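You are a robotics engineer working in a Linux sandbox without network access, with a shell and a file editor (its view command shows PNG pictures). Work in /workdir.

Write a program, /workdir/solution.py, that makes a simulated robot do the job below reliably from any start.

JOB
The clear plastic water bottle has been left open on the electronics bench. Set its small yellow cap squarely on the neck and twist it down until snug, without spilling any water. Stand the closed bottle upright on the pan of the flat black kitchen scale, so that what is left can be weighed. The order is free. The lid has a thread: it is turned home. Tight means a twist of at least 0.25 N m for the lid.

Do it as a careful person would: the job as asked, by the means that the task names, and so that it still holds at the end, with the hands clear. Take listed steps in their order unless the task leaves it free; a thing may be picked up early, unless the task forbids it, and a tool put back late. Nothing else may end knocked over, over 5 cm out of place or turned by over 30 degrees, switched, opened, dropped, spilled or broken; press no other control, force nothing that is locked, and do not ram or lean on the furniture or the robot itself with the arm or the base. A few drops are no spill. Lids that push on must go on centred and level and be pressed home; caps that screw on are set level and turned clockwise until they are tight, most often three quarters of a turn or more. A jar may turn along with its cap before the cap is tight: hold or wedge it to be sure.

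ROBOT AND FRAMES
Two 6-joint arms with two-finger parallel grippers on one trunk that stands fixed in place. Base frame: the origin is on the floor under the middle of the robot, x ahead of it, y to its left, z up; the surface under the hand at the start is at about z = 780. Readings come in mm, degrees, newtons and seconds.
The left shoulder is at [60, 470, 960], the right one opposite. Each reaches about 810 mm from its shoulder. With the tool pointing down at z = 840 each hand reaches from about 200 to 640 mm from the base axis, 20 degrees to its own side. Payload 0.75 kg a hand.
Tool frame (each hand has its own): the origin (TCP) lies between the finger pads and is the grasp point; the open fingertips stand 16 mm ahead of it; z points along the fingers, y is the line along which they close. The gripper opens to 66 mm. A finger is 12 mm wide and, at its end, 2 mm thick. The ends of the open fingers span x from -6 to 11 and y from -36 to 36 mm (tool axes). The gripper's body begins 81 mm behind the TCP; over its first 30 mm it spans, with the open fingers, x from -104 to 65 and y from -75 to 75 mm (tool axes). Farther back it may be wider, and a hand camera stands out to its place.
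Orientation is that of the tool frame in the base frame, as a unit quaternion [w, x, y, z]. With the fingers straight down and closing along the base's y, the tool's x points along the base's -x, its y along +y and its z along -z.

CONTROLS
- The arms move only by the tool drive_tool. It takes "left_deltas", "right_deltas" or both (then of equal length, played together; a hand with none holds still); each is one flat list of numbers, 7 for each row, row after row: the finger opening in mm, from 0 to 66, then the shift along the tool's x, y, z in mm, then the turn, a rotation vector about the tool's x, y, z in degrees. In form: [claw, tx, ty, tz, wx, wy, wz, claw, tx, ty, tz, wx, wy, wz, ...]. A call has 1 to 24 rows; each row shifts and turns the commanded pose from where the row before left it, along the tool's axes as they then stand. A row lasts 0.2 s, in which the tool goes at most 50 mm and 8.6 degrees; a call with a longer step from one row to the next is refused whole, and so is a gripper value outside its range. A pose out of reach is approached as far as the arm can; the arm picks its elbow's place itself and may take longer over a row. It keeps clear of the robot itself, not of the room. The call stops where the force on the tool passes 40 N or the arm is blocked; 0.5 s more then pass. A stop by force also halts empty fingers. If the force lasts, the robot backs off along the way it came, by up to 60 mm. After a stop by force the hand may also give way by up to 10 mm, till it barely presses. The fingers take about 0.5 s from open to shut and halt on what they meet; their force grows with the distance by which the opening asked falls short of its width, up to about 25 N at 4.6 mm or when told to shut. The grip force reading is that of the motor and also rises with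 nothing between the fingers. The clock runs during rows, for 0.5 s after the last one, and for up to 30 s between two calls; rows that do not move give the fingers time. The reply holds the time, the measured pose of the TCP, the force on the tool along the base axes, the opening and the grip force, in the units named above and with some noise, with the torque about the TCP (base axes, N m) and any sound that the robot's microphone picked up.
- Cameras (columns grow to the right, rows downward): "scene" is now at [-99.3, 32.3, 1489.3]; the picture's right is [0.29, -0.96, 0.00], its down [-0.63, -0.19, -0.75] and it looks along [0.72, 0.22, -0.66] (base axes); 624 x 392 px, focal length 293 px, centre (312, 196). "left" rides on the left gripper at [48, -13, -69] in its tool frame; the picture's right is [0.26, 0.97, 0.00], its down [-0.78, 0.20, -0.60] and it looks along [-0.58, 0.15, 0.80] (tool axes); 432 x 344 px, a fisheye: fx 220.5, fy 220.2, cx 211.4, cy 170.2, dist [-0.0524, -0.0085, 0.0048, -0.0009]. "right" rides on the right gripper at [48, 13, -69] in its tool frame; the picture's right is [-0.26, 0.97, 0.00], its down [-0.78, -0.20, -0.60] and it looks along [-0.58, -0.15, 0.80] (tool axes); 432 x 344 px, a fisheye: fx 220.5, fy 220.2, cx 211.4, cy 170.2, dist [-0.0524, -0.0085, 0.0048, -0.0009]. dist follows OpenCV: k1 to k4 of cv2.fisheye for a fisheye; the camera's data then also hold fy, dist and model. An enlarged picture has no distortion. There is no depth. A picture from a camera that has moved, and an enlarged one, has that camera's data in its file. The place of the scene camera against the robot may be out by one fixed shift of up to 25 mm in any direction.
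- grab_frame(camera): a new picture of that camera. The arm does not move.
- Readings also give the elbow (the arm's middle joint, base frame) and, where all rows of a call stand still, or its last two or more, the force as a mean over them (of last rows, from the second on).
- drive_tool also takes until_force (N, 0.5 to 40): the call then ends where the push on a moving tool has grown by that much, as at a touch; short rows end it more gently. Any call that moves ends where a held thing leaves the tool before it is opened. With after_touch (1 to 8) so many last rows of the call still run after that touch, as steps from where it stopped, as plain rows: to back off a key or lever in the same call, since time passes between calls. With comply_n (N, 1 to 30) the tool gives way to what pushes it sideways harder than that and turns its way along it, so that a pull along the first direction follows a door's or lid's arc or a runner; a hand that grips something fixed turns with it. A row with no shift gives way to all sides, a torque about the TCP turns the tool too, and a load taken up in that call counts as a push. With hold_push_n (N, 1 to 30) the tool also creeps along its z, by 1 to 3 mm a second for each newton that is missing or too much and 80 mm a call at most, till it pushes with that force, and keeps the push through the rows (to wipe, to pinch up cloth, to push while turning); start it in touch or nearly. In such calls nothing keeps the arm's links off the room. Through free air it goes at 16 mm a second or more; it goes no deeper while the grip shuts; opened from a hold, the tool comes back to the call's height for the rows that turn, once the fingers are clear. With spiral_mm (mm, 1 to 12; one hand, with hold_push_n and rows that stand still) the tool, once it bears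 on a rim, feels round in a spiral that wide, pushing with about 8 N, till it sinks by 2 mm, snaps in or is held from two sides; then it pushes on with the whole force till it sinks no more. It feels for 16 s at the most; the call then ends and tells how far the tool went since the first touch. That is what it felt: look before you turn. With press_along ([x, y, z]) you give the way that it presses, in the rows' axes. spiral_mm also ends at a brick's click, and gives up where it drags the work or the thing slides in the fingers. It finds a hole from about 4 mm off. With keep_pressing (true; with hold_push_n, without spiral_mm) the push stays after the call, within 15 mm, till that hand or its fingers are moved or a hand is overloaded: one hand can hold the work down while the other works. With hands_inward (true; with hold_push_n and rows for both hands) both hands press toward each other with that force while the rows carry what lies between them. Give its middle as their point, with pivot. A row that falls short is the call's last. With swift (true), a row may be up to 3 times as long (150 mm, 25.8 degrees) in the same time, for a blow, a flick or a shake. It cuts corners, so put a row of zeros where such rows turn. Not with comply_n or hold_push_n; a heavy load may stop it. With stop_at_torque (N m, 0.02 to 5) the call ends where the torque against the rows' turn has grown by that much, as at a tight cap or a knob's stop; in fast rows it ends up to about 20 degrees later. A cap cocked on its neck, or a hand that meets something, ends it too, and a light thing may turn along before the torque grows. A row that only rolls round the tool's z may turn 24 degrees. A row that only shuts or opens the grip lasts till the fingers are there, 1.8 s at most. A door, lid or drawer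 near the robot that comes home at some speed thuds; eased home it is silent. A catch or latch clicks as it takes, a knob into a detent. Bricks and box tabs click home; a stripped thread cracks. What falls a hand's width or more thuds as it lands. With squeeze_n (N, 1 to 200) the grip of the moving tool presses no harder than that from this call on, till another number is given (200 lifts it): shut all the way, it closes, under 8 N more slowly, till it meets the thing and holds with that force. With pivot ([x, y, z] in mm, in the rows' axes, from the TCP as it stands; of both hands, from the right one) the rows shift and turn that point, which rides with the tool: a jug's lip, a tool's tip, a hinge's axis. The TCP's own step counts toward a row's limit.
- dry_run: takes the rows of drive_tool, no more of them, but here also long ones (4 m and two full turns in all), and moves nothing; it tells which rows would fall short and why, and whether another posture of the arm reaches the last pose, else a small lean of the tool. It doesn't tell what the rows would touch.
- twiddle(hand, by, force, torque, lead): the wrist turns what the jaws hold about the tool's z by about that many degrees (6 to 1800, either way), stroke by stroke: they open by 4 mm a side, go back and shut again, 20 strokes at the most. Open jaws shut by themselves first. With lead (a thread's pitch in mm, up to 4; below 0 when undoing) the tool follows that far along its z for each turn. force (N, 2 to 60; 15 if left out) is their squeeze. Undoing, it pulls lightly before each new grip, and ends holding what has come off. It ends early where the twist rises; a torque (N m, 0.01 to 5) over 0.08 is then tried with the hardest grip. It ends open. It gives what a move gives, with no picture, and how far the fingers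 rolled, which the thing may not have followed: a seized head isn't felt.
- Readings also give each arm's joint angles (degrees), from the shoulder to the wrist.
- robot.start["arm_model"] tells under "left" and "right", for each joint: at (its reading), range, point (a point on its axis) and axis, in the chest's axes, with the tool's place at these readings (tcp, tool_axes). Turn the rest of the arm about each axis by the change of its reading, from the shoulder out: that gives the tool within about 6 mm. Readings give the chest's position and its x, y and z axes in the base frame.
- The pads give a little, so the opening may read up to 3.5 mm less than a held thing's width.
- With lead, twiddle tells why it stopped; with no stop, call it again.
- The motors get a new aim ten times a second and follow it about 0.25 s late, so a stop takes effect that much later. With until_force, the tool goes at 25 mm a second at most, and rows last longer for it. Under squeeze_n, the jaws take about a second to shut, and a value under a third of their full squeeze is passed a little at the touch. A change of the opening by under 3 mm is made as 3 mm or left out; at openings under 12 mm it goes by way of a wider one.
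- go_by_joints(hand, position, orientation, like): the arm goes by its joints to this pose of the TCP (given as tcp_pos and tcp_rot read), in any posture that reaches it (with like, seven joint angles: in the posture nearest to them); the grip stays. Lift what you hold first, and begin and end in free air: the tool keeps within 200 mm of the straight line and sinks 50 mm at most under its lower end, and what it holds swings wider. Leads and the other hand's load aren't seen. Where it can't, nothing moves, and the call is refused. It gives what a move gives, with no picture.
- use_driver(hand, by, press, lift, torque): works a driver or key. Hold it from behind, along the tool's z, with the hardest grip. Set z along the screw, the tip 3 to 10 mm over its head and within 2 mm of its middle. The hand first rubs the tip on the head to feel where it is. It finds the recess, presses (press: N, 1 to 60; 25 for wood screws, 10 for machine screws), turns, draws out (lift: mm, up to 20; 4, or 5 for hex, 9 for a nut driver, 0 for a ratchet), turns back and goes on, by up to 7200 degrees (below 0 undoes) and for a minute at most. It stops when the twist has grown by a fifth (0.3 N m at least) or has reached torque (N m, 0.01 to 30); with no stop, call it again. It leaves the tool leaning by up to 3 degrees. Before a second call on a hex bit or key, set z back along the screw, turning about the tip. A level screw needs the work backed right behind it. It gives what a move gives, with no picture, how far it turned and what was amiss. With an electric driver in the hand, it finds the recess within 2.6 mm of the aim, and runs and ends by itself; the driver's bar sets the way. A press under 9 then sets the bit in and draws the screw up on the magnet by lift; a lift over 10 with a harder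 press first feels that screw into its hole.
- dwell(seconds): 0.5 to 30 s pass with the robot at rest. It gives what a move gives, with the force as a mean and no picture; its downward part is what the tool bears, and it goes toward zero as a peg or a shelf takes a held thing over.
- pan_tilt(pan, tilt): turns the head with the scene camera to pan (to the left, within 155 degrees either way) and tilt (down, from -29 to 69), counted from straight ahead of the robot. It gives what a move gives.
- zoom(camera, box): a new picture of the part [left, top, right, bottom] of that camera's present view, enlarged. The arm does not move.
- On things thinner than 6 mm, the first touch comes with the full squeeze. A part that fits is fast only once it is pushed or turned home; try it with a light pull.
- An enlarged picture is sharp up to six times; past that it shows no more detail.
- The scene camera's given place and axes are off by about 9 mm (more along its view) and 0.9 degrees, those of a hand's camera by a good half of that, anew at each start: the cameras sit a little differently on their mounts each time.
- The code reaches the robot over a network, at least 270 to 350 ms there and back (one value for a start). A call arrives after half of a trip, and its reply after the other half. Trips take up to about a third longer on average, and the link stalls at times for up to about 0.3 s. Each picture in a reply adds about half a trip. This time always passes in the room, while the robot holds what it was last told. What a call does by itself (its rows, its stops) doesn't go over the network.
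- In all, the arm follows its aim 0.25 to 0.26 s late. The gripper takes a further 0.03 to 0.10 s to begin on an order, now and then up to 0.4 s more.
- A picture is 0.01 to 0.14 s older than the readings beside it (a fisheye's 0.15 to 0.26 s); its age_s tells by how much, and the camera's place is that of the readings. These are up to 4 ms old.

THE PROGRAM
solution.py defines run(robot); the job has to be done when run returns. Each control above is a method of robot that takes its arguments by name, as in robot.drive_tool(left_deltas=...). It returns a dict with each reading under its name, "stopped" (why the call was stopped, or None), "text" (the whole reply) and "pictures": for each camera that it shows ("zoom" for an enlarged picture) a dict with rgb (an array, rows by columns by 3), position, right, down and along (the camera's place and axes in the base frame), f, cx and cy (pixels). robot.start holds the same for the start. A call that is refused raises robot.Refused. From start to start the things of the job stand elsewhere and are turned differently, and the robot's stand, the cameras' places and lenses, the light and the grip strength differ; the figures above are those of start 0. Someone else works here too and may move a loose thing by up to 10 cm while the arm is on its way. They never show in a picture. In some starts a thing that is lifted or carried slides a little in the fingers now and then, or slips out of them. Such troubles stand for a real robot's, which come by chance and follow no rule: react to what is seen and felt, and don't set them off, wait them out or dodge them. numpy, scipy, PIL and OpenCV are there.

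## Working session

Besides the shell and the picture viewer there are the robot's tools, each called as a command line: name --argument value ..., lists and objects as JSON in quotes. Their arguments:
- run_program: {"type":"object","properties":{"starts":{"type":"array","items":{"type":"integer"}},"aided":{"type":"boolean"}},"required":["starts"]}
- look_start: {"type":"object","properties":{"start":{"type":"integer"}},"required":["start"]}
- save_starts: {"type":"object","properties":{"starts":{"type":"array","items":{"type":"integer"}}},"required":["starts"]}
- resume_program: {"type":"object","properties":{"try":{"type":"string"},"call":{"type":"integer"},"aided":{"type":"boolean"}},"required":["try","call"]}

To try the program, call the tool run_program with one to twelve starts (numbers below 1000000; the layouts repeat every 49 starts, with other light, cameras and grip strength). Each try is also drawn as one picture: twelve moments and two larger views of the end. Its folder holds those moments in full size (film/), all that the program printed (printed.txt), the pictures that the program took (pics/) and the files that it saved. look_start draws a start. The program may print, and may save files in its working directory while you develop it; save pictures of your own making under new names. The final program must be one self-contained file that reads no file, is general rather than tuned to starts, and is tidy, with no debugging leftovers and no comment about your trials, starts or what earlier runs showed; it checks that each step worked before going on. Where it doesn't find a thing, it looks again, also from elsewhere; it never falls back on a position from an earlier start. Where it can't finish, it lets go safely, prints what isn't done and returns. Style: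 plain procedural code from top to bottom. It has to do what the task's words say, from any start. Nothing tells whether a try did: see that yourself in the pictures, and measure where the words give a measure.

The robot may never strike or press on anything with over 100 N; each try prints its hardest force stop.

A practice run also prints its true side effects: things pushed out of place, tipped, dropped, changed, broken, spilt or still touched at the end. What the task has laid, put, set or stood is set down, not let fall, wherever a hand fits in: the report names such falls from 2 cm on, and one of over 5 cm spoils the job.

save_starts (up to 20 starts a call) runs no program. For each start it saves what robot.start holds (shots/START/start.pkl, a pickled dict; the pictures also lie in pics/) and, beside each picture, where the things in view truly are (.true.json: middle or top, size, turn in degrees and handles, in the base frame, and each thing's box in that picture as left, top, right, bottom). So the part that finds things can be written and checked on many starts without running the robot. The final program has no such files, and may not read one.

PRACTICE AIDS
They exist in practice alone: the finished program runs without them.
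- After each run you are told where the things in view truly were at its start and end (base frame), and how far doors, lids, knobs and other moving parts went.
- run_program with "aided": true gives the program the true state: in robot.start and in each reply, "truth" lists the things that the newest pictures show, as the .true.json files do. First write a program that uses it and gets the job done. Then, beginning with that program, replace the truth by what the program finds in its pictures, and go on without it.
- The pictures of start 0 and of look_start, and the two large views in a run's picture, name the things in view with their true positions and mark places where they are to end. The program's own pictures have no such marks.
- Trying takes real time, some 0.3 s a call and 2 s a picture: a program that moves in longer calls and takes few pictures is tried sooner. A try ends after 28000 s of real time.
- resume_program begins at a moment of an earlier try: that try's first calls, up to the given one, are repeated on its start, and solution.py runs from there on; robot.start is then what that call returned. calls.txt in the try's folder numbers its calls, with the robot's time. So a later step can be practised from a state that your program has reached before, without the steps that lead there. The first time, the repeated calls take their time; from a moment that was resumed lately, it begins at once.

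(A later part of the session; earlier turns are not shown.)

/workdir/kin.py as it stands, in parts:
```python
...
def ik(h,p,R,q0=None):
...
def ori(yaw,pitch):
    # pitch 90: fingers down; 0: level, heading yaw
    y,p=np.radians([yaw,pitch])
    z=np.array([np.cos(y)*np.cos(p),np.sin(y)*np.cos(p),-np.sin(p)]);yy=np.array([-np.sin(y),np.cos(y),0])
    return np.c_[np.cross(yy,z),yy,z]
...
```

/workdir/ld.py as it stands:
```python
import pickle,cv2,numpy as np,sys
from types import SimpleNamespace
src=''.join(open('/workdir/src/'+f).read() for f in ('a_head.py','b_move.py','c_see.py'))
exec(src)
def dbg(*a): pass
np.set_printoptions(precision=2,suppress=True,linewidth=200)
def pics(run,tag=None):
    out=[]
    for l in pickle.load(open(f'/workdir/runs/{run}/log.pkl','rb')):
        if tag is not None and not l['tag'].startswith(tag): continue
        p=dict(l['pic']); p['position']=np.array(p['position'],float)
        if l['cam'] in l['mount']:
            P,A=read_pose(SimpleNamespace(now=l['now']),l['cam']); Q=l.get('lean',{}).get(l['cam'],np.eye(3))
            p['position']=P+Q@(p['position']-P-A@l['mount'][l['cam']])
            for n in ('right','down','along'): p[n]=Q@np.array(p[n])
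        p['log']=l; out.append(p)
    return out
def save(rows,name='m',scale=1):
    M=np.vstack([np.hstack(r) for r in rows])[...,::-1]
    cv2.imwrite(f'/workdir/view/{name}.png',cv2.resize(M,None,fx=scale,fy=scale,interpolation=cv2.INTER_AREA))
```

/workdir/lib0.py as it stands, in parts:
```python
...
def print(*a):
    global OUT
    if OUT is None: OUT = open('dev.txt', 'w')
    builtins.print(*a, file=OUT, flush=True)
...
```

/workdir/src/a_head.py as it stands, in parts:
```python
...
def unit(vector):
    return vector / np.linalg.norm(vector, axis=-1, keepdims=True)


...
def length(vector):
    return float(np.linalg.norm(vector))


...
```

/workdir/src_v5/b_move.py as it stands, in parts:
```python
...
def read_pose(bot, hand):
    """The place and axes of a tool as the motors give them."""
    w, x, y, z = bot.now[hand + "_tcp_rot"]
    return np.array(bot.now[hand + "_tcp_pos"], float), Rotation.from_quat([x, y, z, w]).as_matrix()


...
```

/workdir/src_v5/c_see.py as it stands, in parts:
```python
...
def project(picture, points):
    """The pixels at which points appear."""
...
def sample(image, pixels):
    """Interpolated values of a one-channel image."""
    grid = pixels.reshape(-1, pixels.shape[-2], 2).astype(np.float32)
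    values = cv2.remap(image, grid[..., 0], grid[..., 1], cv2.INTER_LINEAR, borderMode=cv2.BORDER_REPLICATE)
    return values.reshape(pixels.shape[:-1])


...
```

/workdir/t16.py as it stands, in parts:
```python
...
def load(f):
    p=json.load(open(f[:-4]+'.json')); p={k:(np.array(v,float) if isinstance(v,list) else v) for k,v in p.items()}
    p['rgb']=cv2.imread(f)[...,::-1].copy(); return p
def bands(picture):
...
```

```bash
cd /workdir && cat > t18.py <<'E'
import glob,os,sys
exec(open('t16.py').read().split("if __name__")[0])
from multiprocessing import Pool
def one(d):
    out=[]
    try: P=pics(os.path.basename(d))
    except Exception as e: return out
    for p in P:
        l=p['log']; h=l['cam']
        if h=='scene' or l['box'] is None or l['box']==[114,70,314,210]: continue
        T,A=read_pose(SimpleNamespace(now=l['now']),h)
        if A[2,2]<-0.5 or l['now'][h+'_width']<60: continue
        t={x['name']:x for x in (l['truth'] or [])}
        b=t.get('water bottle')
        ring=None if b is None else np.array(b['centre'])+[0,0,90.5+(13.5 if h=='right' else 0)]
        for n,c,dist,rs,rgb,area in bands(p):
            true=ring is not None and length(c-ring)<60 and np.degrees(np.arccos(unit(c-p['position'])@unit(ring-p['position'])))<13
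            out.append((os.path.basename(d),l['call'],h,true,n,c,dist,rs,rgb,area,None if ring is None else c-ring,length(c-T),p['position'][2]))
    return out
if __name__=='__main__':
    ds=[d for d in sorted(glob.glob('runs/0[2-5]*_start*')) if os.path.exists(d+'/log.pkl')]
    with Pool(8) as pool: R=sum(pool.map(one,ds),[])
    pickle.dump(R,open('bands.pkl','wb')); print(len(R))
E
nproc; time python3 t18.py
```

```text
2
4360
real	0m9.165s
user	0m8.568s
sys	0m8.244s
```

```bash
cd /workdir && cat > t19.py <<'E'
import pickle,numpy as np
np.set_printoptions(precision=2,suppress=True,linewidth=200)
R=pickle.load(open('bands.pkl','rb'))
pc=[0,1,5,50,95,99,100]
for h in ('left','right'):
    T=[r for r in R if r[2]==h and r[3]]
    print(h,'true',len(T))
    print(' z',np.percentile([r[5][2] for r in T],pc))
    print(' spread',np.percentile([r[7][3]-r[7][0] for r in T],pc))
    print(' g/r',np.percentile([r[8][1]/r[8][0] for r in T],pc))
    print(' purity',np.percentile([(r[8][1]-r[8][2])/(r[8][1]+r[8][2]+20) for r in T],pc))
    print(' above cam',np.percentile([r[5][2]-r[12] for r in T],pc))
    F=[r for r in R if r[2]==h and not r[3] and r[11]<360 and 900<r[5][2]<1080]
    print(' false near',len(F))
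    for r in F[:70]: print('   ',r[0],r[1],r[4],r[5].round(0),'d %.0f'%r[6],'spread %.1f'%(r[7][3]-r[7][0]),'g/r %.2f'%(r[8][1]/r[8][0]),None if r[10] is None else r[10].round(0))
E
python3 t19.py
```

```text
left true 1024
 z [ 963.03  970.58  975.72  983.56  992.41  998.04 1018.88]
 spread [ 2.68  2.96  3.06  3.47  4.79 19.34 22.56]
 g/r [0.71 0.72 0.73 0.78 0.81 0.83 0.83]
 purity [0.32 0.39 0.43 0.47 0.5  0.51 0.54]
 above cam [  5.29  15.43  21.95  47.36  60.6   76.35 116.21]
 false near 317
    020_start0 191 979 [ 375. -236. 1064.] d 334 spread 17.8 g/r 0.75 [  33. -157.   86.]
    020_start0 241 1070 [ 375. -238. 1066.] d 321 spread 18.5 g/r 0.74 [  24. -149.   89.]
    020_start0 290 1176 [ 372. -235. 1065.] d 305 spread 18.5 g/r 0.74 [  14. -135.   88.]
    020_start0 353 722 [ 378. -235. 1064.] d 371 spread 16.5 g/r 0.75 [  33. -111.   88.]
    020_start0 355 1384 [ 372. -235. 1065.] d 287 spread 20.0 g/r 0.73 [  27. -111.   88.]
    020_start2 16 676 [ 528. -130. 1012.] d 209 spread 5.2 g/r 0.79 [ 77. -77.  35.]
    020_start2 65 1161 [434. 102. 994.] d 140 spread 4.3 g/r 0.78 [ 54. -36.  17.]
    020_start2 144 1181 [ 456. -185. 1042.] d 246 spread 9.3 g/r 0.78 [ 105. -142.   65.]
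    020_start2 178 1015 [ 354. -246. 1063.] d 360 spread 16.6 g/r 0.76 [   0. -197.   87.]
    020_start2 184 495 [ 488. -246. 1060.] d 340 spread 7.7 g/r 0.79 [ 134. -197.   83.]
    020_start2 226 811 [ 478. -246. 1068.] d 294 spread 10.2 g/r 0.78 [ 119. -181.   91.]
    020_start2 226 707 [ 511. -231. 1074.] d 302 spread 9.7 g/r 0.79 [ 152. -166.   97.]
    020_start2 230 1118 [ 353. -245. 1064.] d 343 spread 17.1 g/r 0.76 [  -6. -180.   87.]
    020_start2 235 506 [ 497. -263. 1062.] d 344 spread 7.5 g/r 0.79 [ 138. -198.   86.]
    020_start2 253 515 [485. -63. 923.] d 172 spread 6.4 g/r 0.85 [128.  12. -54.]
    020_start2 272 481 [ 568. -288. 1002.] d 365 spread 5.8 g/r 0.78 [ 211. -210.   26.]
    020_start2 273 523 [485. -72. 923.] d 173 spread 6.7 g/r 0.85 [128.   6. -53.]
    020_start2 304 722 [488. -74. 917.] d 172 spread 6.7 g/r 0.85 [125.  14. -60.]
    020_start2 308 1335 [ 351. -240. 1062.] d 311 spread 17.3 g/r 0.75 [ -12. -152.   86.]
    020_start2 313 423 [ 503. -296. 1062.] d 353 spread 7.1 g/r 0.79 [ 140. -208.   86.]
    020_start3 160 1249 [ 339. -242. 1075.] d 318 spread 18.1 g/r 0.75 [ -13. -157.   99.]
    020_start3 201 1281 [ 338. -241. 1077.] d 308 spread 18.4 g/r 0.74 [ -13. -146.  101.]
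    020_start3 249 1442 [ 337. -240. 1077.] d 292 spread 18.8 g/r 0.75 [ -18. -130.  100.]
    021_start2 16 663 [ 524. -127. 1010.] d 204 spread 5.0 g/r 0.79 [ 73. -74.  33.]
    021_start2 71 390 [ 593.  -44. 1074.] d 381 spread 7.4 g/r 0.79 [ 212. -183.   98.]
    021_start2 126 380 [ 602.  -64. 1078.] d 394 spread 7.5 g/r 0.79 [ 219. -193.  101.]
    021_start2 180 459 [ 446. -335. 1053.] d 333 spread 6.8 g/r 0.78 [ 110. -201.   77.]
    021_start5 167 534 [ 462. -312. 1060.] d 319 spread 7.4 g/r 0.75 [ 111. -190.   83.]
    030_start7 185 639 [ 440. -300. 1060.] d 301 spread 8.4 g/r 0.78 [  94. -172.   84.]
    032_start11 16 2841 [484.  79. 989.] d 99 spread 3.3 g/r 0.81 [-13. -17.  13.]
    032_start11 63 2886 [446. 125. 989.] d 100 spread 3.3 g/r 0.80 [-13. -17.  13.]
    032_start11 314 2969 [ 349. -132.  990.] d 101 spread 3.6 g/r 0.81 [-17. -16.  13.]
    032_start11 314 298 [ 484. -328. 1072.] d 339 spread 7.3 g/r 0.83 [ 118. -212.   95.]
    032_start2 16 549 [ 605. -233. 1063.] d 337 spread 7.4 g/r 0.79 [ 154. -180.   87.]
    032_start2 70 459 [ 567. -189. 1079.] d 389 spread 8.2 g/r 0.79 [ 189. -219.  102.]
    032_start2 141 452 [ 508. -253. 1062.] d 356 spread 7.6 g/r 0.79 [ 146. -207.   85.]
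    032_start2 168 482 [ 492. -242. 1052.] d 325 spread 6.7 g/r 0.79 [ 128. -183.   76.]
    032_start2 207 418 [ 468. -365. 1067.] d 367 spread 7.1 g/r 0.78 [ 131. -231.   89.]
    032_start24 16 2257 [521.  64. 974.] d 97 spread 2.8 g/r 0.77 [24. 11. -3.]
    032_start24 69 2124 [404. 166. 973.] d 97 spread 2.8 g/r 0.77 [23. 10. -3.]
    032_start24 69 476 [ 600.   -8. 1080.] d 359 spread 11.4 g/r 0.79 [ 219. -164.  103.]
    032_start24 157 2224 [ 346. -129.  976.] d 98 spread 3.0 g/r 0.78 [27.  4. -0.]
    032_start24 157 395 [ 442. -323. 1060.] d 315 spread 10.5 g/r 0.80 [ 123. -190.   84.]
    032_start25 100 2498 [473.  46. 983.] d 106 spread 3.5 g/r 0.82 [26. 16.  6.]
    032_start25 154 2323 [388. 132. 982.] d 106 spread 3.3 g/r 0.82 [25. 16.  6.]
    032_start25 248 2463 [ 355. -124.  986.] d 107 spread 3.8 g/r 0.83 [30.  8. 10.]
    032_start5 17 518 [ 509. -222. 1070.] d 347 spread 8.1 g/r 0.75 [ 147. -201.   93.]
    032_start5 152 555 [ 452. -306. 1054.] d 307 spread 7.2 g/r 0.75 [ 102. -181.   78.]
    032_start6 19 667 [ 495.  -86. 1029.] d 214 spread 6.2 g/r 0.83 [ 92. -73.  53.]
    032_start8 171 571 [ 463. -322. 1071.] d 321 spread 9.4 g/r 0.79 [ 115. -196.   94.]
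    034_start10 11 2290 [440.  95. 911.] d 206 spread 6.8 g/r 0.85 [-47.  78. -65.]
    034_start11 19 2823 [483.  79. 989.] d 98 spread 3.3 g/r 0.81 [-14. -17.  12.]
    034_start11 70 2846 [446. 123. 989.] d 99 spread 3.3 g/r 0.81 [-14. -18.  13.]
    034_start11 153 2906 [ 340. -135.  990.] d 102 spread 3.6 g/r 0.80 [-18. -16.  14.]
    034_start12 116 593 [ 456. -340. 1067.] d 335 spread 8.9 g/r 0.78 [ 116. -205.   90.]
    034_start13 20 679 [ 495.  -52. 1031.] d 202 spread 5.6 g/r 0.83 [ 65. -72.  54.]
    034_start13 73 393 [ 509.  -89. 1075.] d 310 spread 6.6 g/r 0.83 [ 131. -158.   98.]
    034_start15 13 1827 [413.  91. 917.] d 227 spread 5.9 g/r 0.84 [-14.  45. -60.]
    034_start15 17 1854 [407.  20. 983.] d 136 spread 3.3 g/r 0.75 [-20. -26.   6.]
    034_start15 19 2678 [408.  22. 983.] d 102 spread 3.1 g/r 0.75 [-19. -24.   6.]
    034_start15 92 2646 [405. -11. 983.] d 102 spread 3.2 g/r 0.75 [-19. -23.   6.]
    034_start15 112 1735 [405. -27. 982.] d 150 spread 3.5 g/r 0.76 [-23. -27.   5.]
    034_start15 115 2563 [411. -24. 983.] d 104 spread 3.2 g/r 0.75 [-19. -23.   5.]
    034_start15 157 1871 [ 335. -134.  983.] d 140 spread 3.5 g/r 0.76 [-24. -21.   6.]
    034_start15 160 2776 [ 338. -133.  984.] d 104 spread 3.6 g/r 0.75 [-21. -20.   8.]
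    034_start15 160 498 [ 469. -353. 1073.] d 360 spread 8.2 g/r 0.78 [ 110. -240.   96.]
    034_start16 20 579 [ 656. -290. 1077.] d 399 spread 10.0 g/r 0.73 [ 203. -222.  101.]
    034_start16 67 573 [ 595. -215. 1079.] d 401 spread 10.2 g/r 0.73 [ 203. -226.  103.]
    034_start16 153 580 [ 480. -382. 1069.] d 393 spread 9.4 g/r 0.73 [ 149. -253.   93.]
    036_start22 11 3698 [448.  61. 910.] d 207 spread 6.2 g/r 0.85 [ -4.  39. -67.]
right true 566
 z [ 966.89  969.92  977.    991.02 1010.94 1034.74 1050.87]
 spread [ 3.42  3.48  3.61 11.51 16.16 16.58 21.09]
 g/r [0.73 0.74 0.75 0.79 0.83 0.83 0.84]
 purity [0.3  0.32 0.41 0.43 0.46 0.47 0.49]
 above cam [  1.86   8.41  13.94  47.24  71.92  98.25 112.43]
 false near 129
    032_start11 456 355 [ 440.  -51. 1033.] d 203 spread 7.0 g/r 0.70 [73. 70. 43.]
    032_start4 335 7676 [ 321. -104.  989.] d 137 spread 15.5 g/r 0.81 [-22.  25.  -1.]
    032_start4 337 10803 [ 322. -106.  988.] d 99 spread 14.7 g/r 0.81 [-21.  23.  -2.]
    034_start11 339 402 [ 431.  -49. 1034.] d 201 spread 7.7 g/r 0.70 [74. 70. 44.]
    034_start15 309 5713 [ 394. -152.  990.] d 182 spread 15.9 g/r 0.77 [ 35. -34.   0.]
    034_start15 311 7835 [ 393. -149.  991.] d 139 spread 15.5 g/r 0.77 [ 34. -31.   1.]
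    034_start15 313 11262 [ 390. -147.  991.] d 104 spread 14.8 g/r 0.77 [ 31. -29.   1.]
    034_start17 270 839 [ 412. -227.  906.] d 215 spread 6.6 g/r 0.90 [ 72. -99. -84.]
    034_start17 277 10855 [ 323. -104.  981.] d 108 spread 14.5 g/r 0.81 [-17.  24.  -9.]
    036_start22 262 10584 [347. -97. 985.] d 97 spread 14.6 g/r 0.79 [-19.  23.  -5.]
    036_start27 377 2804 [ 364. -177. 1006.] d 201 spread 11.3 g/r 0.81 [ 30. -39.  16.]
    036_start27 377 924 [ 368. -174.  997.] d 207 spread 4.1 g/r 0.81 [ 34. -36.   7.]
    036_start27 379 5384 [ 364. -176. 1006.] d 195 spread 16.2 g/r 0.81 [ 30. -38.  16.]
    036_start27 381 8436 [ 363. -174. 1004.] d 151 spread 16.1 g/r 0.80 [ 29. -36.  14.]
    036_start27 383 12322 [ 359. -172. 1002.] d 112 spread 15.6 g/r 0.80 [ 25. -34.  12.]
    036_start29 320 3752 [ 315.  -89. 1003.] d 179 spread 11.4 g/r 0.81 [-29.  30.  13.]
    036_start29 320 1382 [317. -87. 993.] d 181 spread 3.7 g/r 0.81 [-27.  32.   3.]
    036_start29 322 8304 [316. -93. 998.] d 133 spread 16.3 g/r 0.81 [-28.  26.   8.]
    036_start29 324 11242 [317. -96. 997.] d 99 spread 15.6 g/r 0.80 [-27.  23.   7.]
    037_start22 706 10224 [350. -96. 985.] d 98 spread 14.4 g/r 0.79 [-19.  23.  -5.]
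    037_start29 325 3725 [ 315.  -93. 1003.] d 177 spread 11.4 g/r 0.81 [-29.  30.  13.]
    037_start29 325 1353 [317. -91. 993.] d 180 spread 3.6 g/r 0.81 [-27.  32.   3.]
    037_start29 327 6508 [ 316.  -96. 1000.] d 134 spread 11.7 g/r 0.81 [-28.  27.  10.]
    037_start29 327 1783 [ 339.  -76. 1001.] d 164 spread 4.7 g/r 0.80 [-5. 47. 11.]
    037_start29 329 11868 [318. -99. 996.] d 99 spread 15.7 g/r 0.80 [-26.  24.   6.]
    037_start34 359 1050 [ 414. -109.  983.] d 225 spread 5.0 g/r 0.83 [60. 14. -7.]
    038_start15 308 5685 [ 399. -147.  990.] d 181 spread 16.0 g/r 0.77 [ 37. -33.  -0.]
    038_start15 310 7928 [ 396. -144.  990.] d 140 spread 15.5 g/r 0.77 [ 34. -30.  -0.]
    038_start15 312 11229 [ 393. -142.  989.] d 102 spread 14.6 g/r 0.76 [ 31. -28.  -1.]
    038_start15 364 5971 [ 484. -191.  989.] d 181 spread 16.6 g/r 0.78 [ 32. -39.  -1.]
    038_start15 366 8190 [ 481. -189.  989.] d 138 spread 15.3 g/r 0.77 [ 29. -37.  -1.]
    038_start15 369 11258 [ 479. -186.  989.] d 104 spread 14.6 g/r 0.76 [ 27. -34.  -1.]
    038_start22 357 10270 [348. -95. 985.] d 97 spread 14.6 g/r 0.79 [-19.  22.  -5.]
    038_start27 370 2708 [ 363. -172. 1007.] d 207 spread 11.4 g/r 0.81 [ 31. -38.  17.]
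    038_start27 370 897 [ 367. -169.  998.] d 212 spread 4.1 g/r 0.81 [ 35. -35.   8.]
    038_start27 372 5574 [ 363. -171. 1007.] d 194 spread 16.3 g/r 0.81 [ 31. -37.  17.]
    038_start27 374 8610 [ 360. -169. 1005.] d 149 spread 16.0 g/r 0.80 [ 28. -35.  15.]
    038_start27 376 12191 [ 358. -168. 1003.] d 114 spread 15.6 g/r 0.80 [ 26. -34.  13.]
    038_start35 360 334 [ 409.  -49. 1054.] d 223 spread 7.4 g/r 0.72 [78. 90. 64.]
    044_start15 325 5686 [ 397. -149.  990.] d 182 spread 16.0 g/r 0.77 [ 36. -33.   0.]
    044_start15 327 8046 [ 395. -147.  990.] d 139 spread 15.4 g/r 0.77 [ 34. -31.   0.]
    044_start15 329 11067 [ 392. -145.  990.] d 104 spread 14.6 g/r 0.77 [ 31. -29.   0.]
    044_start22 292 10386 [350. -95. 985.] d 97 spread 14.6 g/r 0.79 [-19.  21.  -5.]
    044_start22 349 10500 [ 363. -104.  985.] d 99 spread 14.6 g/r 0.79 [-18.  23.  -5.]
    044_start27 361 2608 [ 364. -169. 1007.] d 209 spread 11.4 g/r 0.81 [ 32. -39.  17.]
    044_start27 361 872 [ 367. -166.  998.] d 213 spread 4.1 g/r 0.81 [ 35. -36.   8.]
    044_start27 363 4141 [ 364. -166. 1009.] d 195 spread 11.1 g/r 0.81 [ 32. -36.  19.]
    044_start27 363 1399 [ 366. -164. 1000.] d 198 spread 4.1 g/r 0.80 [ 34. -34.  10.]
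    044_start27 365 8844 [ 361. -165. 1004.] d 148 spread 16.0 g/r 0.80 [ 29. -35.  14.]
    044_start27 367 12167 [ 358. -164. 1002.] d 113 spread 15.6 g/r 0.80 [ 26. -34.  12.]
    044_start27 454 2321 [ 718. -215. 1022.] d 240 spread 16.0 g/r 0.81 [ 17. -62.  14.]
    044_start27 456 4009 [ 717. -205. 1025.] d 192 spread 11.3 g/r 0.81 [ 16. -52.  17.]
    044_start27 456 1436 [ 721. -203. 1017.] d 196 spread 4.5 g/r 0.81 [ 20. -50.   9.]
    044_start27 458 9034 [ 712. -203. 1020.] d 147 spread 16.0 g/r 0.81 [ 11. -50.  12.]
    044_start27 460 12061 [ 713. -199. 1020.] d 117 spread 15.9 g/r 0.80 [ 12. -46.  12.]
    044_start34 304 1056 [ 415. -109.  983.] d 225 spread 5.1 g/r 0.83 [61. 15. -7.]
    045_start15 405 2090 [ 700. -240. 1009.] d 64 spread 13.0 g/r 0.77 [ 17. -38.   1.]
    045_start15 405 415 [ 759. -248. 1075.] d 123 spread 12.6 g/r 0.78 [ 76. -46.  67.]
    045_start15 407 1986 [ 701. -240. 1010.] d 61 spread 14.2 g/r 0.77 [ 18. -38.   2.]
    045_start15 407 467 [ 752. -230. 1051.] d 112 spread 10.7 g/r 0.75 [ 69. -28.  43.]
    047_start11 352 397 [ 424.  -54. 1027.] d 191 spread 6.4 g/r 0.70 [63. 66. 37.]
    047_start11 434 513 [ 714.  -87. 1058.] d 127 spread 10.1 g/r 0.75 [52. 40. 50.]
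    047_start2 612 2972 [ 689. -207. 1008.] d 72 spread 14.9 g/r 0.78 [  5. -22.   0.]
    047_start22 305 10421 [345. -91. 984.] d 97 spread 14.6 g/r 0.79 [-19.  22.  -6.]
    047_start22 376 1692 [ 661. -166. 1004.] d 66 spread 14.2 g/r 0.79 [-8. 30. -4.]
    047_start22 376 573 [ 693. -148. 1039.] d 103 spread 11.5 g/r 0.79 [24. 48. 31.]
    047_start22 378 2113 [ 662. -166. 1003.] d 67 spread 21.5 g/r 0.79 [-7. 30. -5.]
    047_start27 400 2648 [ 366. -173. 1007.] d 206 spread 11.3 g/r 0.81 [ 31. -38.  17.]
    047_start27 400 887 [ 369. -171.  998.] d 210 spread 4.2 g/r 0.81 [ 34. -36.   8.]
    047_start27 402 5584 [ 366. -173. 1006.] d 193 spread 16.2 g/r 0.81 [ 31. -38.  16.]
```

View /workdir/runs/052_start48/film.png

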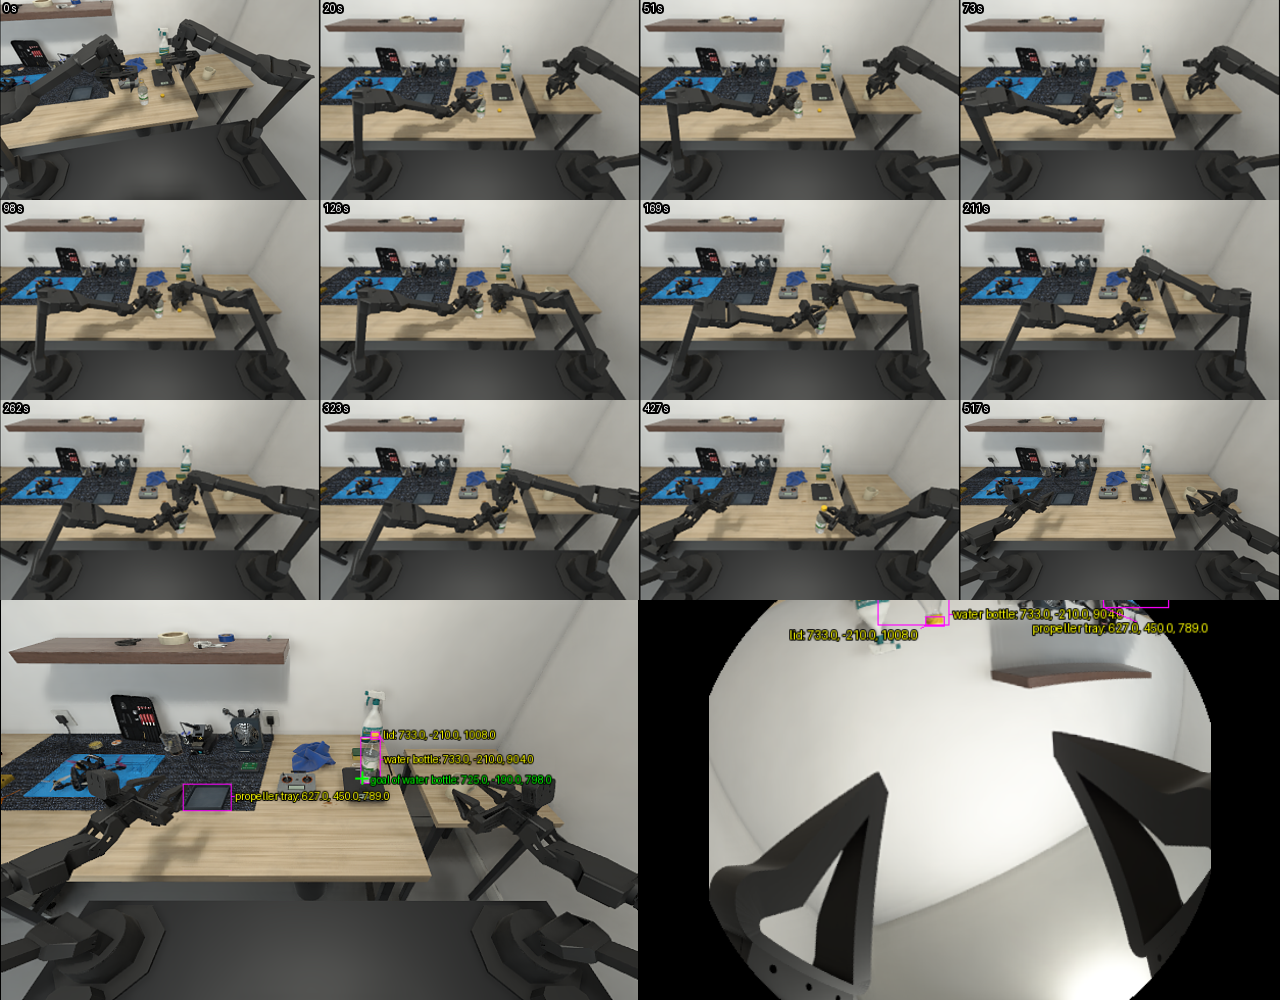

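```bash
cd /workdir && python3 - <<'E'
import pickle,numpy as np
R=pickle.load(open('bands.pkl','rb'))
F=sorted([r for r in R if r[11]<400 and 880<r[5][2]<962],key=lambda r:-r[5][2])
for r in F[:25]: print('   ',r[0],r[1],r[2],r[4],r[5].round(0),'d %.0f'%r[6],'spread %.1f'%(r[7][3]-r[7][0]),'g/r %.2f'%(r[8][1]/r[8][0]),None if r[10] is None else r[10].round(0))
E
```

```text
    020_start2 273 left 523 [485. -72. 923.] d 173 spread 6.7 g/r 0.85 [128.   6. -53.]
    037_start30 11 left 587 [389. 149. 923.] d 237 spread 6.2 g/r 0.85 [-30.  51. -53.]
    020_start2 253 left 515 [485. -63. 923.] d 172 spread 6.4 g/r 0.85 [128.  12. -54.]
    037_start22 87 left 450 [461.  16. 922.] d 195 spread 6.1 g/r 0.86 [ 61. -19. -54.]
    047_start30 10 left 3253 [418. 153. 918.] d 218 spread 6.2 g/r 0.84 [ -1.  55. -58.]
    036_start30 10 left 3270 [422. 153. 918.] d 217 spread 6.3 g/r 0.84 [  3.  55. -58.]
    051_start30 10 left 3296 [422. 153. 917.] d 217 spread 6.3 g/r 0.84 [  3.  55. -59.]
    034_start15 13 left 1827 [413.  91. 917.] d 227 spread 5.9 g/r 0.84 [-14.  45. -60.]
    044_start15 13 left 1998 [413.  90. 917.] d 227 spread 5.9 g/r 0.84 [-14.  44. -60.]
    020_start2 304 left 722 [488. -74. 917.] d 172 spread 6.7 g/r 0.85 [125.  14. -60.]
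    037_start27 12 left 2065 [425. 168. 916.] d 227 spread 5.9 g/r 0.87 [  9. 167. -60.]
    038_start15 13 left 1996 [413.  90. 916.] d 227 spread 5.9 g/r 0.84 [-14.  44. -60.]
    038_start15 91 left 2842 [426.  66. 916.] d 216 spread 6.1 g/r 0.83 [ -6.  61. -61.]
    051_start15 13 left 2577 [412.  90. 916.] d 228 spread 6.2 g/r 0.84 [-15.  44. -61.]
    037_start22 83 left 175 [505. -56. 914.] d 176 spread 4.7 g/r 0.86 [105. -91. -62.]
    037_start27 13 left 1068 [428. 166. 914.] d 231 spread 7.0 g/r 0.87 [ 12. 165. -63.]
    038_start33 137 left 3349 [424. 151. 913.] d 225 spread 6.4 g/r 0.80 [ 10.  72. -65.]
    038_start33 137 left 318 [576.  58. 913.] d 403 spread 3.1 g/r 0.82 [162. -21. -65.]
    051_start10 11 left 1399 [442.  94. 911.] d 207 spread 6.3 g/r 0.85 [-45.  77. -65.]
    034_start10 11 left 2290 [440.  95. 911.] d 206 spread 6.8 g/r 0.85 [-47.  78. -65.]
    047_start10 11 left 2193 [441.  94. 911.] d 207 spread 6.8 g/r 0.85 [-46.  77. -65.]
    047_start22 11 left 3424 [441.  62. 911.] d 210 spread 6.1 g/r 0.85 [-11.  40. -66.]
    037_start22 11 left 3481 [441.  62. 910.] d 210 spread 6.1 g/r 0.85 [-11.  40. -66.]
    038_start22 11 left 3656 [448.  61. 910.] d 207 spread 6.1 g/r 0.85 [ -4.  39. -66.]
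    044_start22 11 left 3675 [448.  61. 910.] d 208 spread 6.1 g/r 0.85 [ -4.  39. -66.]
```

```bash
cd /workdir && ls runs/052_start48/film runs/052_start48/pics | head -30; python3 - <<'E'
import glob,json
exec(open('t16.py').read().split("if __name__")[0])
for s in (48,43,40,47):
    f=sorted(glob.glob(f'runs/052_start{s}/pics/*_scene.png'))[1]; p=load(f)
    xs=np.arange(150,500,4.0)
    for y in (-125,0):
        pts=np.column_stack([xs,0*xs+y,0*xs+780]); g=sample(p['rgb'].astype(np.float32).mean(2),project(p,pts))
        print(s,y,' '.join('%d:%d'%(x,v) for x,v in list(zip(xs,g))[18:52:2]))
E
```

```text
runs/052_start48/film:
00_0s.png
01_20s.png
02_51s.png
03_73s.png
04_98s.png
05_126s.png
06_169s.png
07_211s.png
08_262s.png
09_323s.png
10_427s.png
11_517s.png

runs/052_start48/pics:
000_left.json
000_left.png
000_right.json
000_right.png
000_scene.json
000_scene.png
006_scene.json
006_scene.png
007_zoom.json
007_zoom.png
008_zoom.json
008_zoom.png
010_zoom.json
010_zoom.png
011_zoom.json
48 -125 222:47 230:45 238:44 246:42 254:41 262:44 270:42 278:69 286:80 294:86 302:165 310:154 318:152 326:152 334:147 342:157 350:149
48 0 222:50 230:33 238:31 246:30 254:29 262:28 270:28 278:57 286:79 294:85 302:166 310:156 318:165 326:147 334:155 342:146 350:159
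43 -125 222:92 230:110 238:170 246:172 254:172 262:172 270:165 278:172 286:154 294:163 302:163 310:178 318:176 326:168 334:170 342:175 350:172
43 0 222:91 230:137 238:173 246:182 254:170 262:172 270:165 278:168 286:174 294:156 302:163 310:170 318:173 326:170 334:178 342:175 350:167
40 -125 222:90 230:99 238:187 246:174 254:171 262:168 270:168 278:176 286:179 294:164 302:169 310:170 318:188 326:179 334:183 342:180 350:183
40 0 222:88 230:90 238:190 246:168 254:178 262:170 270:168 278:170 286:179 294:166 302:160 310:166 318:181 326:182 334:177 342:192 350:176
47 -125 222:94 230:164 238:166 246:169 254:158 262:160 270:160 278:169 286:151 294:158 302:166 310:179 318:168 326:171 334:175 342:177 350:168
47 0 222:94 230:167 238:168 246:170 254:162 262:164 270:164 278:169 286:157 294:151 302:161 310:176 318:168 326:168 334:174 342:168 350:164
```

```bash
cd /workdir && python3 - <<'E'
import re,glob,numpy as np
np.set_printoptions(precision=0,suppress=True,linewidth=200)
def nums(s): return [float(x) for x in re.findall(r'-?\d+\.?\d*',s)]
P=[];mins=[];puts=[]
for d in sorted(glob.glob('runs/0[3-5]*_start*')):
    try: L=open(d+'/dev.txt').read().split('\n')
    except: continue
    xs=[nums(l.split(' B ')[1])[:2] for l in L if 'truth' in l and ' B [' in l]
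    if xs: mins.append(min(x[0] for x in xs))
    for i,l in enumerate(L):
        if 'RESULT' in l:
            t=[x for x in L[i:i+3] if ' B [' in x]
            if t: P.append(nums(t[0].split(' B ')[1])[:2]); break
    for i,l in enumerate(L):
        if 'put down' in l: puts.append((d,L[i+1].split(' L ')[1]))
P=np.array(P); print(len(P),np.percentile(P,[0,1,5,50,95,99,100],axis=0).T,P.std(0)); print(np.percentile(mins,[0,1,5,50]))
for p in puts: print(p)
exec(open('t16.py').read().split("if __name__")[0])
for s in (48,43,40,47):
    f=sorted(glob.glob(f'runs/052_start{s}/pics/*_scene.png'))[1]; p=load(f)
    ys=np.arange(-200,-420,-8.0)
    for x in (380,450):
        pts=np.column_stack([0*ys+x,ys,0*ys+780]); g=sample(p['rgb'].astype(np.float32).mean(2),project(p,pts))
        print(s,x,' '.join('%d:%d'%(x,v) for x,v in list(zip(ys,g))))
E
```

```text
96 [[ 321.  321.  326.  343.  365.  367.  369.]
 [-142. -142. -137. -128. -115. -112. -112.]] [12.  7.]
[317. 319. 320. 338.]
('runs/030_start0', '[486.0, -217.0, 786.0] -100.0 0')
('runs/032_start11', '[485.0, -219.0, 786.0] -103.0 0')
('runs/032_start9', '[485.0, -219.0, 786.0] -102.0 0')
('runs/037_start21', '[486.0, -223.0, 786.0] -20.0 0')
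('runs/037_start22', '[483.0, -218.0, 786.0] 1.0 0')
('runs/037_start23', '[486.0, -220.0, 786.0] -106.0 0')
('runs/037_start26', '[485.0, -221.0, 786.0] -107.0 0')
('runs/037_start27', '[487.0, -221.0, 786.0] -100.0 0')
('runs/037_start34', '[483.0, -213.0, 786.0] -98.0 0')
('runs/038_start26', '[488.0, -220.0, 786.0] -107.0 0')
('runs/038_start33', '[483.0, -221.0, 786.0] -102.0 0')
48 380 -200:162 -208:162 -216:161 -224:161 -232:160 -240:159 -248:159 -256:157 -264:156 -272:152 -280:154 -288:152 -296:149 -304:148 -312:148 -320:148 -328:148 -336:146 -344:160 -352:13 -360:21 -368:18 -376:51 -384:48 -392:47 -400:48 -408:47 -416:46
48 450 -200:150 -208:150 -216:151 -224:150 -232:149 -240:149 -248:149 -256:148 -264:146 -272:144 -280:142 -288:140 -296:140 -304:138 -312:136 -320:136 -328:137 -336:139 -344:161 -352:34 -360:41 -368:39 -376:38 -384:24 -392:29 -400:24 -408:21 -416:20
43 380 -200:166 -208:164 -216:164 -224:166 -232:162 -240:164 -248:165 -256:165 -264:164 -272:167 -280:165 -288:167 -296:166 -304:168 -312:164 -320:162 -328:161 -336:158 -344:160 -352:161 -360:148 -368:48 -376:29 -384:30 -392:27 -400:28 -408:29 -416:27
43 450 -200:173 -208:177 -216:177 -224:176 -232:176 -240:176 -248:176 -256:177 -264:177 -272:175 -280:177 -288:178 -296:173 -304:176 -312:175 -320:171 -328:169 -336:172 -344:175 -352:174 -360:125 -368:39 -376:43 -384:42 -392:42 -400:44 -408:43 -416:42
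40 380 -200:179 -208:177 -216:177 -224:176 -232:181 -240:178 -248:172 -256:169 -264:170 -272:169 -280:166 -288:162 -296:54 -304:55 -312:55 -320:46 -328:31 -336:25 -344:29 -352:28 -360:26 -368:66 -376:59 -384:56 -392:58 -400:62 -408:58 -416:57
40 450 -200:181 -208:181 -216:183 -224:179 -232:180 -240:177 -248:180 -256:180 -264:180 -272:184 -280:179 -288:138 -296:50 -304:53 -312:54 -320:52 -328:53 -336:51 -344:51 -352:51 -360:49 -368:33 -376:95 -384:94 -392:96 -400:95 -408:94 -416:94
47 380 -200:157 -208:152 -216:155 -224:153 -232:152 -240:160 -248:147 -256:80 -264:77 -272:67 -280:54 -288:54 -296:46 -304:37 -312:28 -320:26 -328:27 -336:32 -344:50 -352:49 -360:49 -368:51 -376:50 -384:49 -392:49 -400:50 -408:50 -416:50
47 450 -200:159 -208:160 -216:164 -224:168 -232:164 -240:166 -248:159 -256:72 -264:68 -272:63 -280:52 -288:51 -296:47 -304:50 -312:47 -320:43 -328:46 -336:70 -344:106 -352:140 -360:141 -368:141 -376:142 -384:142 -392:139 -400:136 -408:126 -416:111
```

```bash
cd /workdir && cat kin.py | head -60; python3 - <<'E'
import pickle,glob,numpy as np,re
s=pickle.load(open(sorted(glob.glob('shots/*/start.pkl'))[0],'rb'))
for j in s['arm_model']['right']['joints'] if 'joints' in s['arm_model']['right'] else s['arm_model']['right'].items(): print(j)
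E
grep -h "look down" runs/051_start*/dev.txt | cut -c1-260 | awk 'NR%6==1' | head -12; ls shots | wc -l
```

```text
import numpy as np, pickle
from scipy.spatial.transform import Rotation as Rot
from scipy.optimize import least_squares
S0=pickle.load(open('/workdir/shots/0/start.pkl','rb'))
def fk(h,q,S=S0,joints=False):
    m=S['arm_model'][h]
    R=np.eye(3);t=np.zeros(3);P=[];A=[]
    for i in range(7):
        a=np.array(m['axis'][i]);p=np.array(m['point'][i])
        P.append(R@p+t+[0,0,960]);A.append(R@a)
        if not a.any(): continue
        Ri=Rot.from_rotvec(a/np.linalg.norm(a)*np.radians(q[i]-m['at'][i])).as_matrix()
        t=t+R@(p-Ri@p);R=R@Ri
    out=R@np.array(m['tcp'])+t+[0,0,960],R@np.array(m['tool_axes']).T
    return out+(np.array(P),np.array(A)) if joints else out
def ik(h,p,R,q0=None):
    m=S0['arm_model'][h];idx=[0,1,3,4,5,6]
    q0=np.array(m['at'] if q0 is None else q0,float);rg=np.array(m['range'])[idx]
    def f(x):
        q=np.zeros(7);q[idx]=x
        pp,RR=fk(h,q)
        return np.r_[pp-p,200*Rot.from_matrix(RR@R.T).as_rotvec()]
    s=least_squares(f,np.clip(q0[idx],rg[:,0]+.1,rg[:,1]-.1),bounds=(rg[:,0],rg[:,1]))
    q=np.zeros(7);q[idx]=s.x
    return q.round(1),round(np.linalg.norm(s.fun),1)
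def ori(yaw,pitch):
    # pitch 90: fingers down; 0: level, heading yaw
    y,p=np.radians([yaw,pitch])
    z=np.array([np.cos(y)*np.cos(p),np.sin(y)*np.cos(p),-np.sin(p)]);yy=np.array([-np.sin(y),np.cos(y),0])
    return np.c_[np.cross(yy,z),yy,z]
if __name__=='__main__':
    print(ori(0,90))
    for P in [(450,-50),(450,-150),(520,-20),(360,-60),(340,-80),(380,-100),(400,-100),(330,-20)]:
        yaw=np.degrees(np.arctan2(P[1]+470,P[0]-60))
        print('R down',P,round(yaw),[ik('right',np.r_[P,z],ori(yaw,90)) for z in (797,997,1050)])
    for P in [(494,186),(497,53),(379,-99),(480,-24),(453,-68),(360,-60),(380,-100),(361,63),(550,-100)]:
        yaw=np.degrees(np.arctan2(P[1]-470,P[0]-60))
        print('L side',P,round(yaw),[ik('left',np.r_[P,950]-b*ori(yaw,0)[:,2],ori(yaw,0),[-yaw,0,0,90,0,0,0]) for b in (0,110)])
    for P in [(360,-60),(675,-90),(675,-190),(720,-40)]:
        yaw=np.degrees(np.arctan2(P[1]+470,P[0]-60))
        print('R side',P,round(yaw),[ik('right',np.r_[P,985],ori(yaw,b),[yaw,0,0,90,0,0,0]) for b in (0,20,40)])
('at', [59.65, 8.87, 0.0, 71.21, 0.0, 100.56, 59.55])
('range', [[-175.0, 175.0], [-104.0, 70.0], [0.0, 0.0], [2.0, 178.0], [-175.0, 175.0], [-105.0, 126.0], [-175.0, 175.0]])
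('point', [[60.0, -470.0, -48.1], [60.0, -470.0, 0.0], [60.0, -470.0, 0.0], [113.1, -379.3, 287.2], [212.7, -209.3, 321.7], [262.4, -124.3, 339.0], [261.8, -125.3, 234.2]])
('axis', [[0.0, 0.0, 1.0], [-0.8629, 0.5053, 0.0], [0.0, 0.0, 0.0], [-0.8629, 0.5053, 0.0], [0.4978, 0.85, 0.1724], [-0.8629, 0.5053, 0.0], [-0.0056, -0.0095, -0.9999]])
('slides', [False, False, False, False, False, False, False])
('tcp', [261.4, -126.2, 139.2])
('tool_axes', [[-1.0, -0.0008, 0.0048], [-0.0008, 1.0, -0.0095], [-0.0048, -0.0095, -0.9999]])
 254.6 #234 look down right p [ 377.6 -110.9 1065. ] err [  3.54   1.08 -17.36] rerr [-1.9  1.  -0.2] F [0.1, -1.9, -8.5] T [0.3, -0.33, -0.05] w 29.9 q [48.7, 26.9, 0.0, 50.8, -0.3, 103.0, -1.7]
 165.7 #122 look down right p [ 383.6 -105.  1060.7] err [  3.7    2.06 -17.99] rerr [-1.4  1.4 -0.1] F [-0.1, -1.7, -9.7] T [0.19, -0.29, 0.01] w 30.8 q [48.5, 29.4, 0.0, 47.5, -0.3, 104.1, -1.6]
 225.7 #163 look down right p [ 362.3  -93.7 1038.2] err [  3.12   2.92 -15.03] rerr [-3.1  3.6 -0.1] F [10.5, 13.0, 1.5] T [0.27, -0.12, -0.04] w 30.4 q [51.3, 25.9, 0.0, 57.6, -0.2, 96.5, -1.0]
 310.4 #237 look down right p [ 378.8 -109.9 1043.7] err [-2.48 -0.55  0.89] rerr [ 1.  -2.4  0.2] F [-15.4, -15.7, -9.2] T [0.31, -0.37, -0.02] w 30.5 q [48.5, 25.5, 0.0, 57.2, 0.0, 97.2, -1.1]
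 292.9 #222 look down right p [ 383.1 -104.5 1035.8] err [  2.71   1.12 -12.52] rerr [-0.1  1.7 -0.2] F [4.0, 4.2, -2.8] T [0.13, -0.26, -0.04] w 30.0 q [48.5, 27.1, 0.0, 56.1, 0.0, 96.7, -1.3]
 273.2 #205 look down right p [ 374.7 -100.  1033.4] err [  0.99   3.17 -14.28] rerr [-9.5 -4.4 -0. ] F [16.9, 21.4, 7.6] T [-0.38, 0.23, -0.05] w 31.0 q [49.6, 26.2, 0.0, 58.0, 0.0, 95.4, -2.5]
 231.7 #169 look down right p [ 385.3 -111.  1034. ] err [  0.51   1.28 -10.35] rerr [-5.2 -1.7  0.1] F [12.7, 14.1, 5.0] T [-0.18, 0.31, 0.01] w 30.7 q [47.8, 26.2, 0.0, 57.9, 0.0, 95.9, -2.7]
 215.0 #165 look down right p [ 383.4  -95.3 1038. ] err [ 1.17 -1.29  5.12] rerr [ 0.4 -0.3  0.2] F [4.6, 4.2, 7.4] T [-0.26, 0.36, 0.02] w 30.5 q [49.2, 29.1, 0.0, 52.3, -0.1, 98.5, -1.0]
40
```

```bash
cd /workdir && python3 - <<'E'
from kin import *
for R in (480,500,510,520,530,540,550):
    print(R,[ik('right',np.r_[60+R*0.66,-470+R*0.751,z],ori(48.7,90),[48,27,0,50,0,103,0]) for z in (1040,1063,1085)])
E
python3 - <<'E'
import re,glob,numpy as np
def nums(s): return [float(x) for x in re.findall(r'-?\d+\.?\d*',s)]
R=[]
for d in sorted(glob.glob('/workdir/runs/0[45]*_start*/dev.txt')):
    for l in open(d):
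        if 'look down right' in l:
            p=nums(l.split(' p ')[1])[:3]; q=nums(l.split(' q ')[1]); R.append((np.hypot(p[0]-60,p[1]+470),p[2],q[3]))
print(np.percentile(R,[0,5,50,95,100],axis=0).T.round())
E
```

```text
480 [(array([48.7, 25.3,  0. , 58.3, -0. , 96.5, -0.1]), np.float64(0.0)), (array([ 4.870e+01,  2.620e+01,  0.000e+00,  5.220e+01, -0.000e+00,
        1.016e+02, -1.000e-01]), np.float64(0.0)), (array([ 4.87e+01,  2.79e+01,  0.00e+00,  4.51e+01, -0.00e+00,  1.07e+02,
       -1.00e-01]), np.float64(0.0))]
500 [(array([ 4.870e+01,  3.080e+01,  0.000e+00,  4.920e+01, -0.000e+00,
        1.001e+02, -1.000e-01]), np.float64(0.0)), (array([ 4.870e+01,  3.250e+01,  0.000e+00,  4.180e+01, -0.000e+00,
        1.058e+02, -1.000e-01]), np.float64(0.0)), (array([ 4.870e+01,  3.560e+01,  0.000e+00,  3.170e+01, -0.000e+00,
        1.127e+02, -1.000e-01]), np.float64(0.0))]
510 [(array([ 4.870e+01,  3.390e+01,  0.000e+00,  4.370e+01, -0.000e+00,
        1.024e+02, -1.000e-01]), np.float64(0.0)), (array([ 4.870e+01,  3.640e+01,  0.000e+00,  3.480e+01, -0.000e+00,
        1.088e+02, -1.000e-01]), np.float64(0.0)), (array([ 4.870e+01,  4.270e+01,  0.000e+00,  1.850e+01, -0.000e+00,
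        1.188e+02, -1.000e-01]), np.float64(0.0))]
520 [(array([ 4.870e+01,  3.770e+01,  0.000e+00,  3.710e+01, -0.000e+00,
        1.053e+02, -1.000e-01]), np.float64(0.0)), (array([ 4.870e+01,  4.190e+01,  0.000e+00,  2.470e+01, -0.000e+00,
        1.135e+02, -1.000e-01]), np.float64(0.0)), (array([ 4.870e+01,  4.660e+01,  0.000e+00,  1.130e+01, -0.000e+00,
        1.212e+02, -1.000e-01]), np.float64(5.5))]
530 [(array([ 4.870e+01,  4.260e+01,  0.000e+00,  2.810e+01, -0.000e+00,
        1.093e+02, -1.000e-01]), np.float64(0.0)), (array([ 4.870e+01,  4.890e+01,  0.000e+00,  1.130e+01, -0.000e+00,
        1.192e+02, -1.000e-01]), np.float64(3.4)), (array([ 4.870e+01,  4.690e+01,  0.000e+00,  1.130e+01, -0.000e+00,
        1.197e+02, -1.000e-01]), np.float64(11.9))]
540 [(array([ 4.870e+01,  5.130e+01,  0.000e+00,  1.130e+01, -0.000e+00,
        1.171e+02, -1.000e-01]), np.float64(1.7)), (array([ 4.870e+01,  4.920e+01,  0.000e+00,  1.130e+01, -0.000e+00,
        1.177e+02, -1.000e-01]), np.float64(9.9)), (array([ 4.870e+01,  4.720e+01,  0.000e+00,  1.130e+01, -0.000e+00,
        1.181e+02, -1.000e-01]), np.float64(18.3))]
550 [(array([ 4.870e+01,  5.160e+01,  0.000e+00,  1.130e+01, -0.000e+00,
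        1.156e+02, -1.000e-01]), np.float64(8.3)), (array([ 4.870e+01,  4.950e+01,  0.000e+00,  1.130e+01, -0.000e+00,
        1.162e+02, -1.000e-01]), np.float64(16.4)), (array([ 4.870e+01,  4.750e+01,  0.000e+00,  1.130e+01, -0.000e+00,
        1.166e+02, -1.000e-01]), np.float64(24.7))]
[[ 468.  477.  490.  516.  521.]
 [1030. 1032. 1042. 1066. 1071.]
 [  35.   40.   51.   59.   61.]]
```

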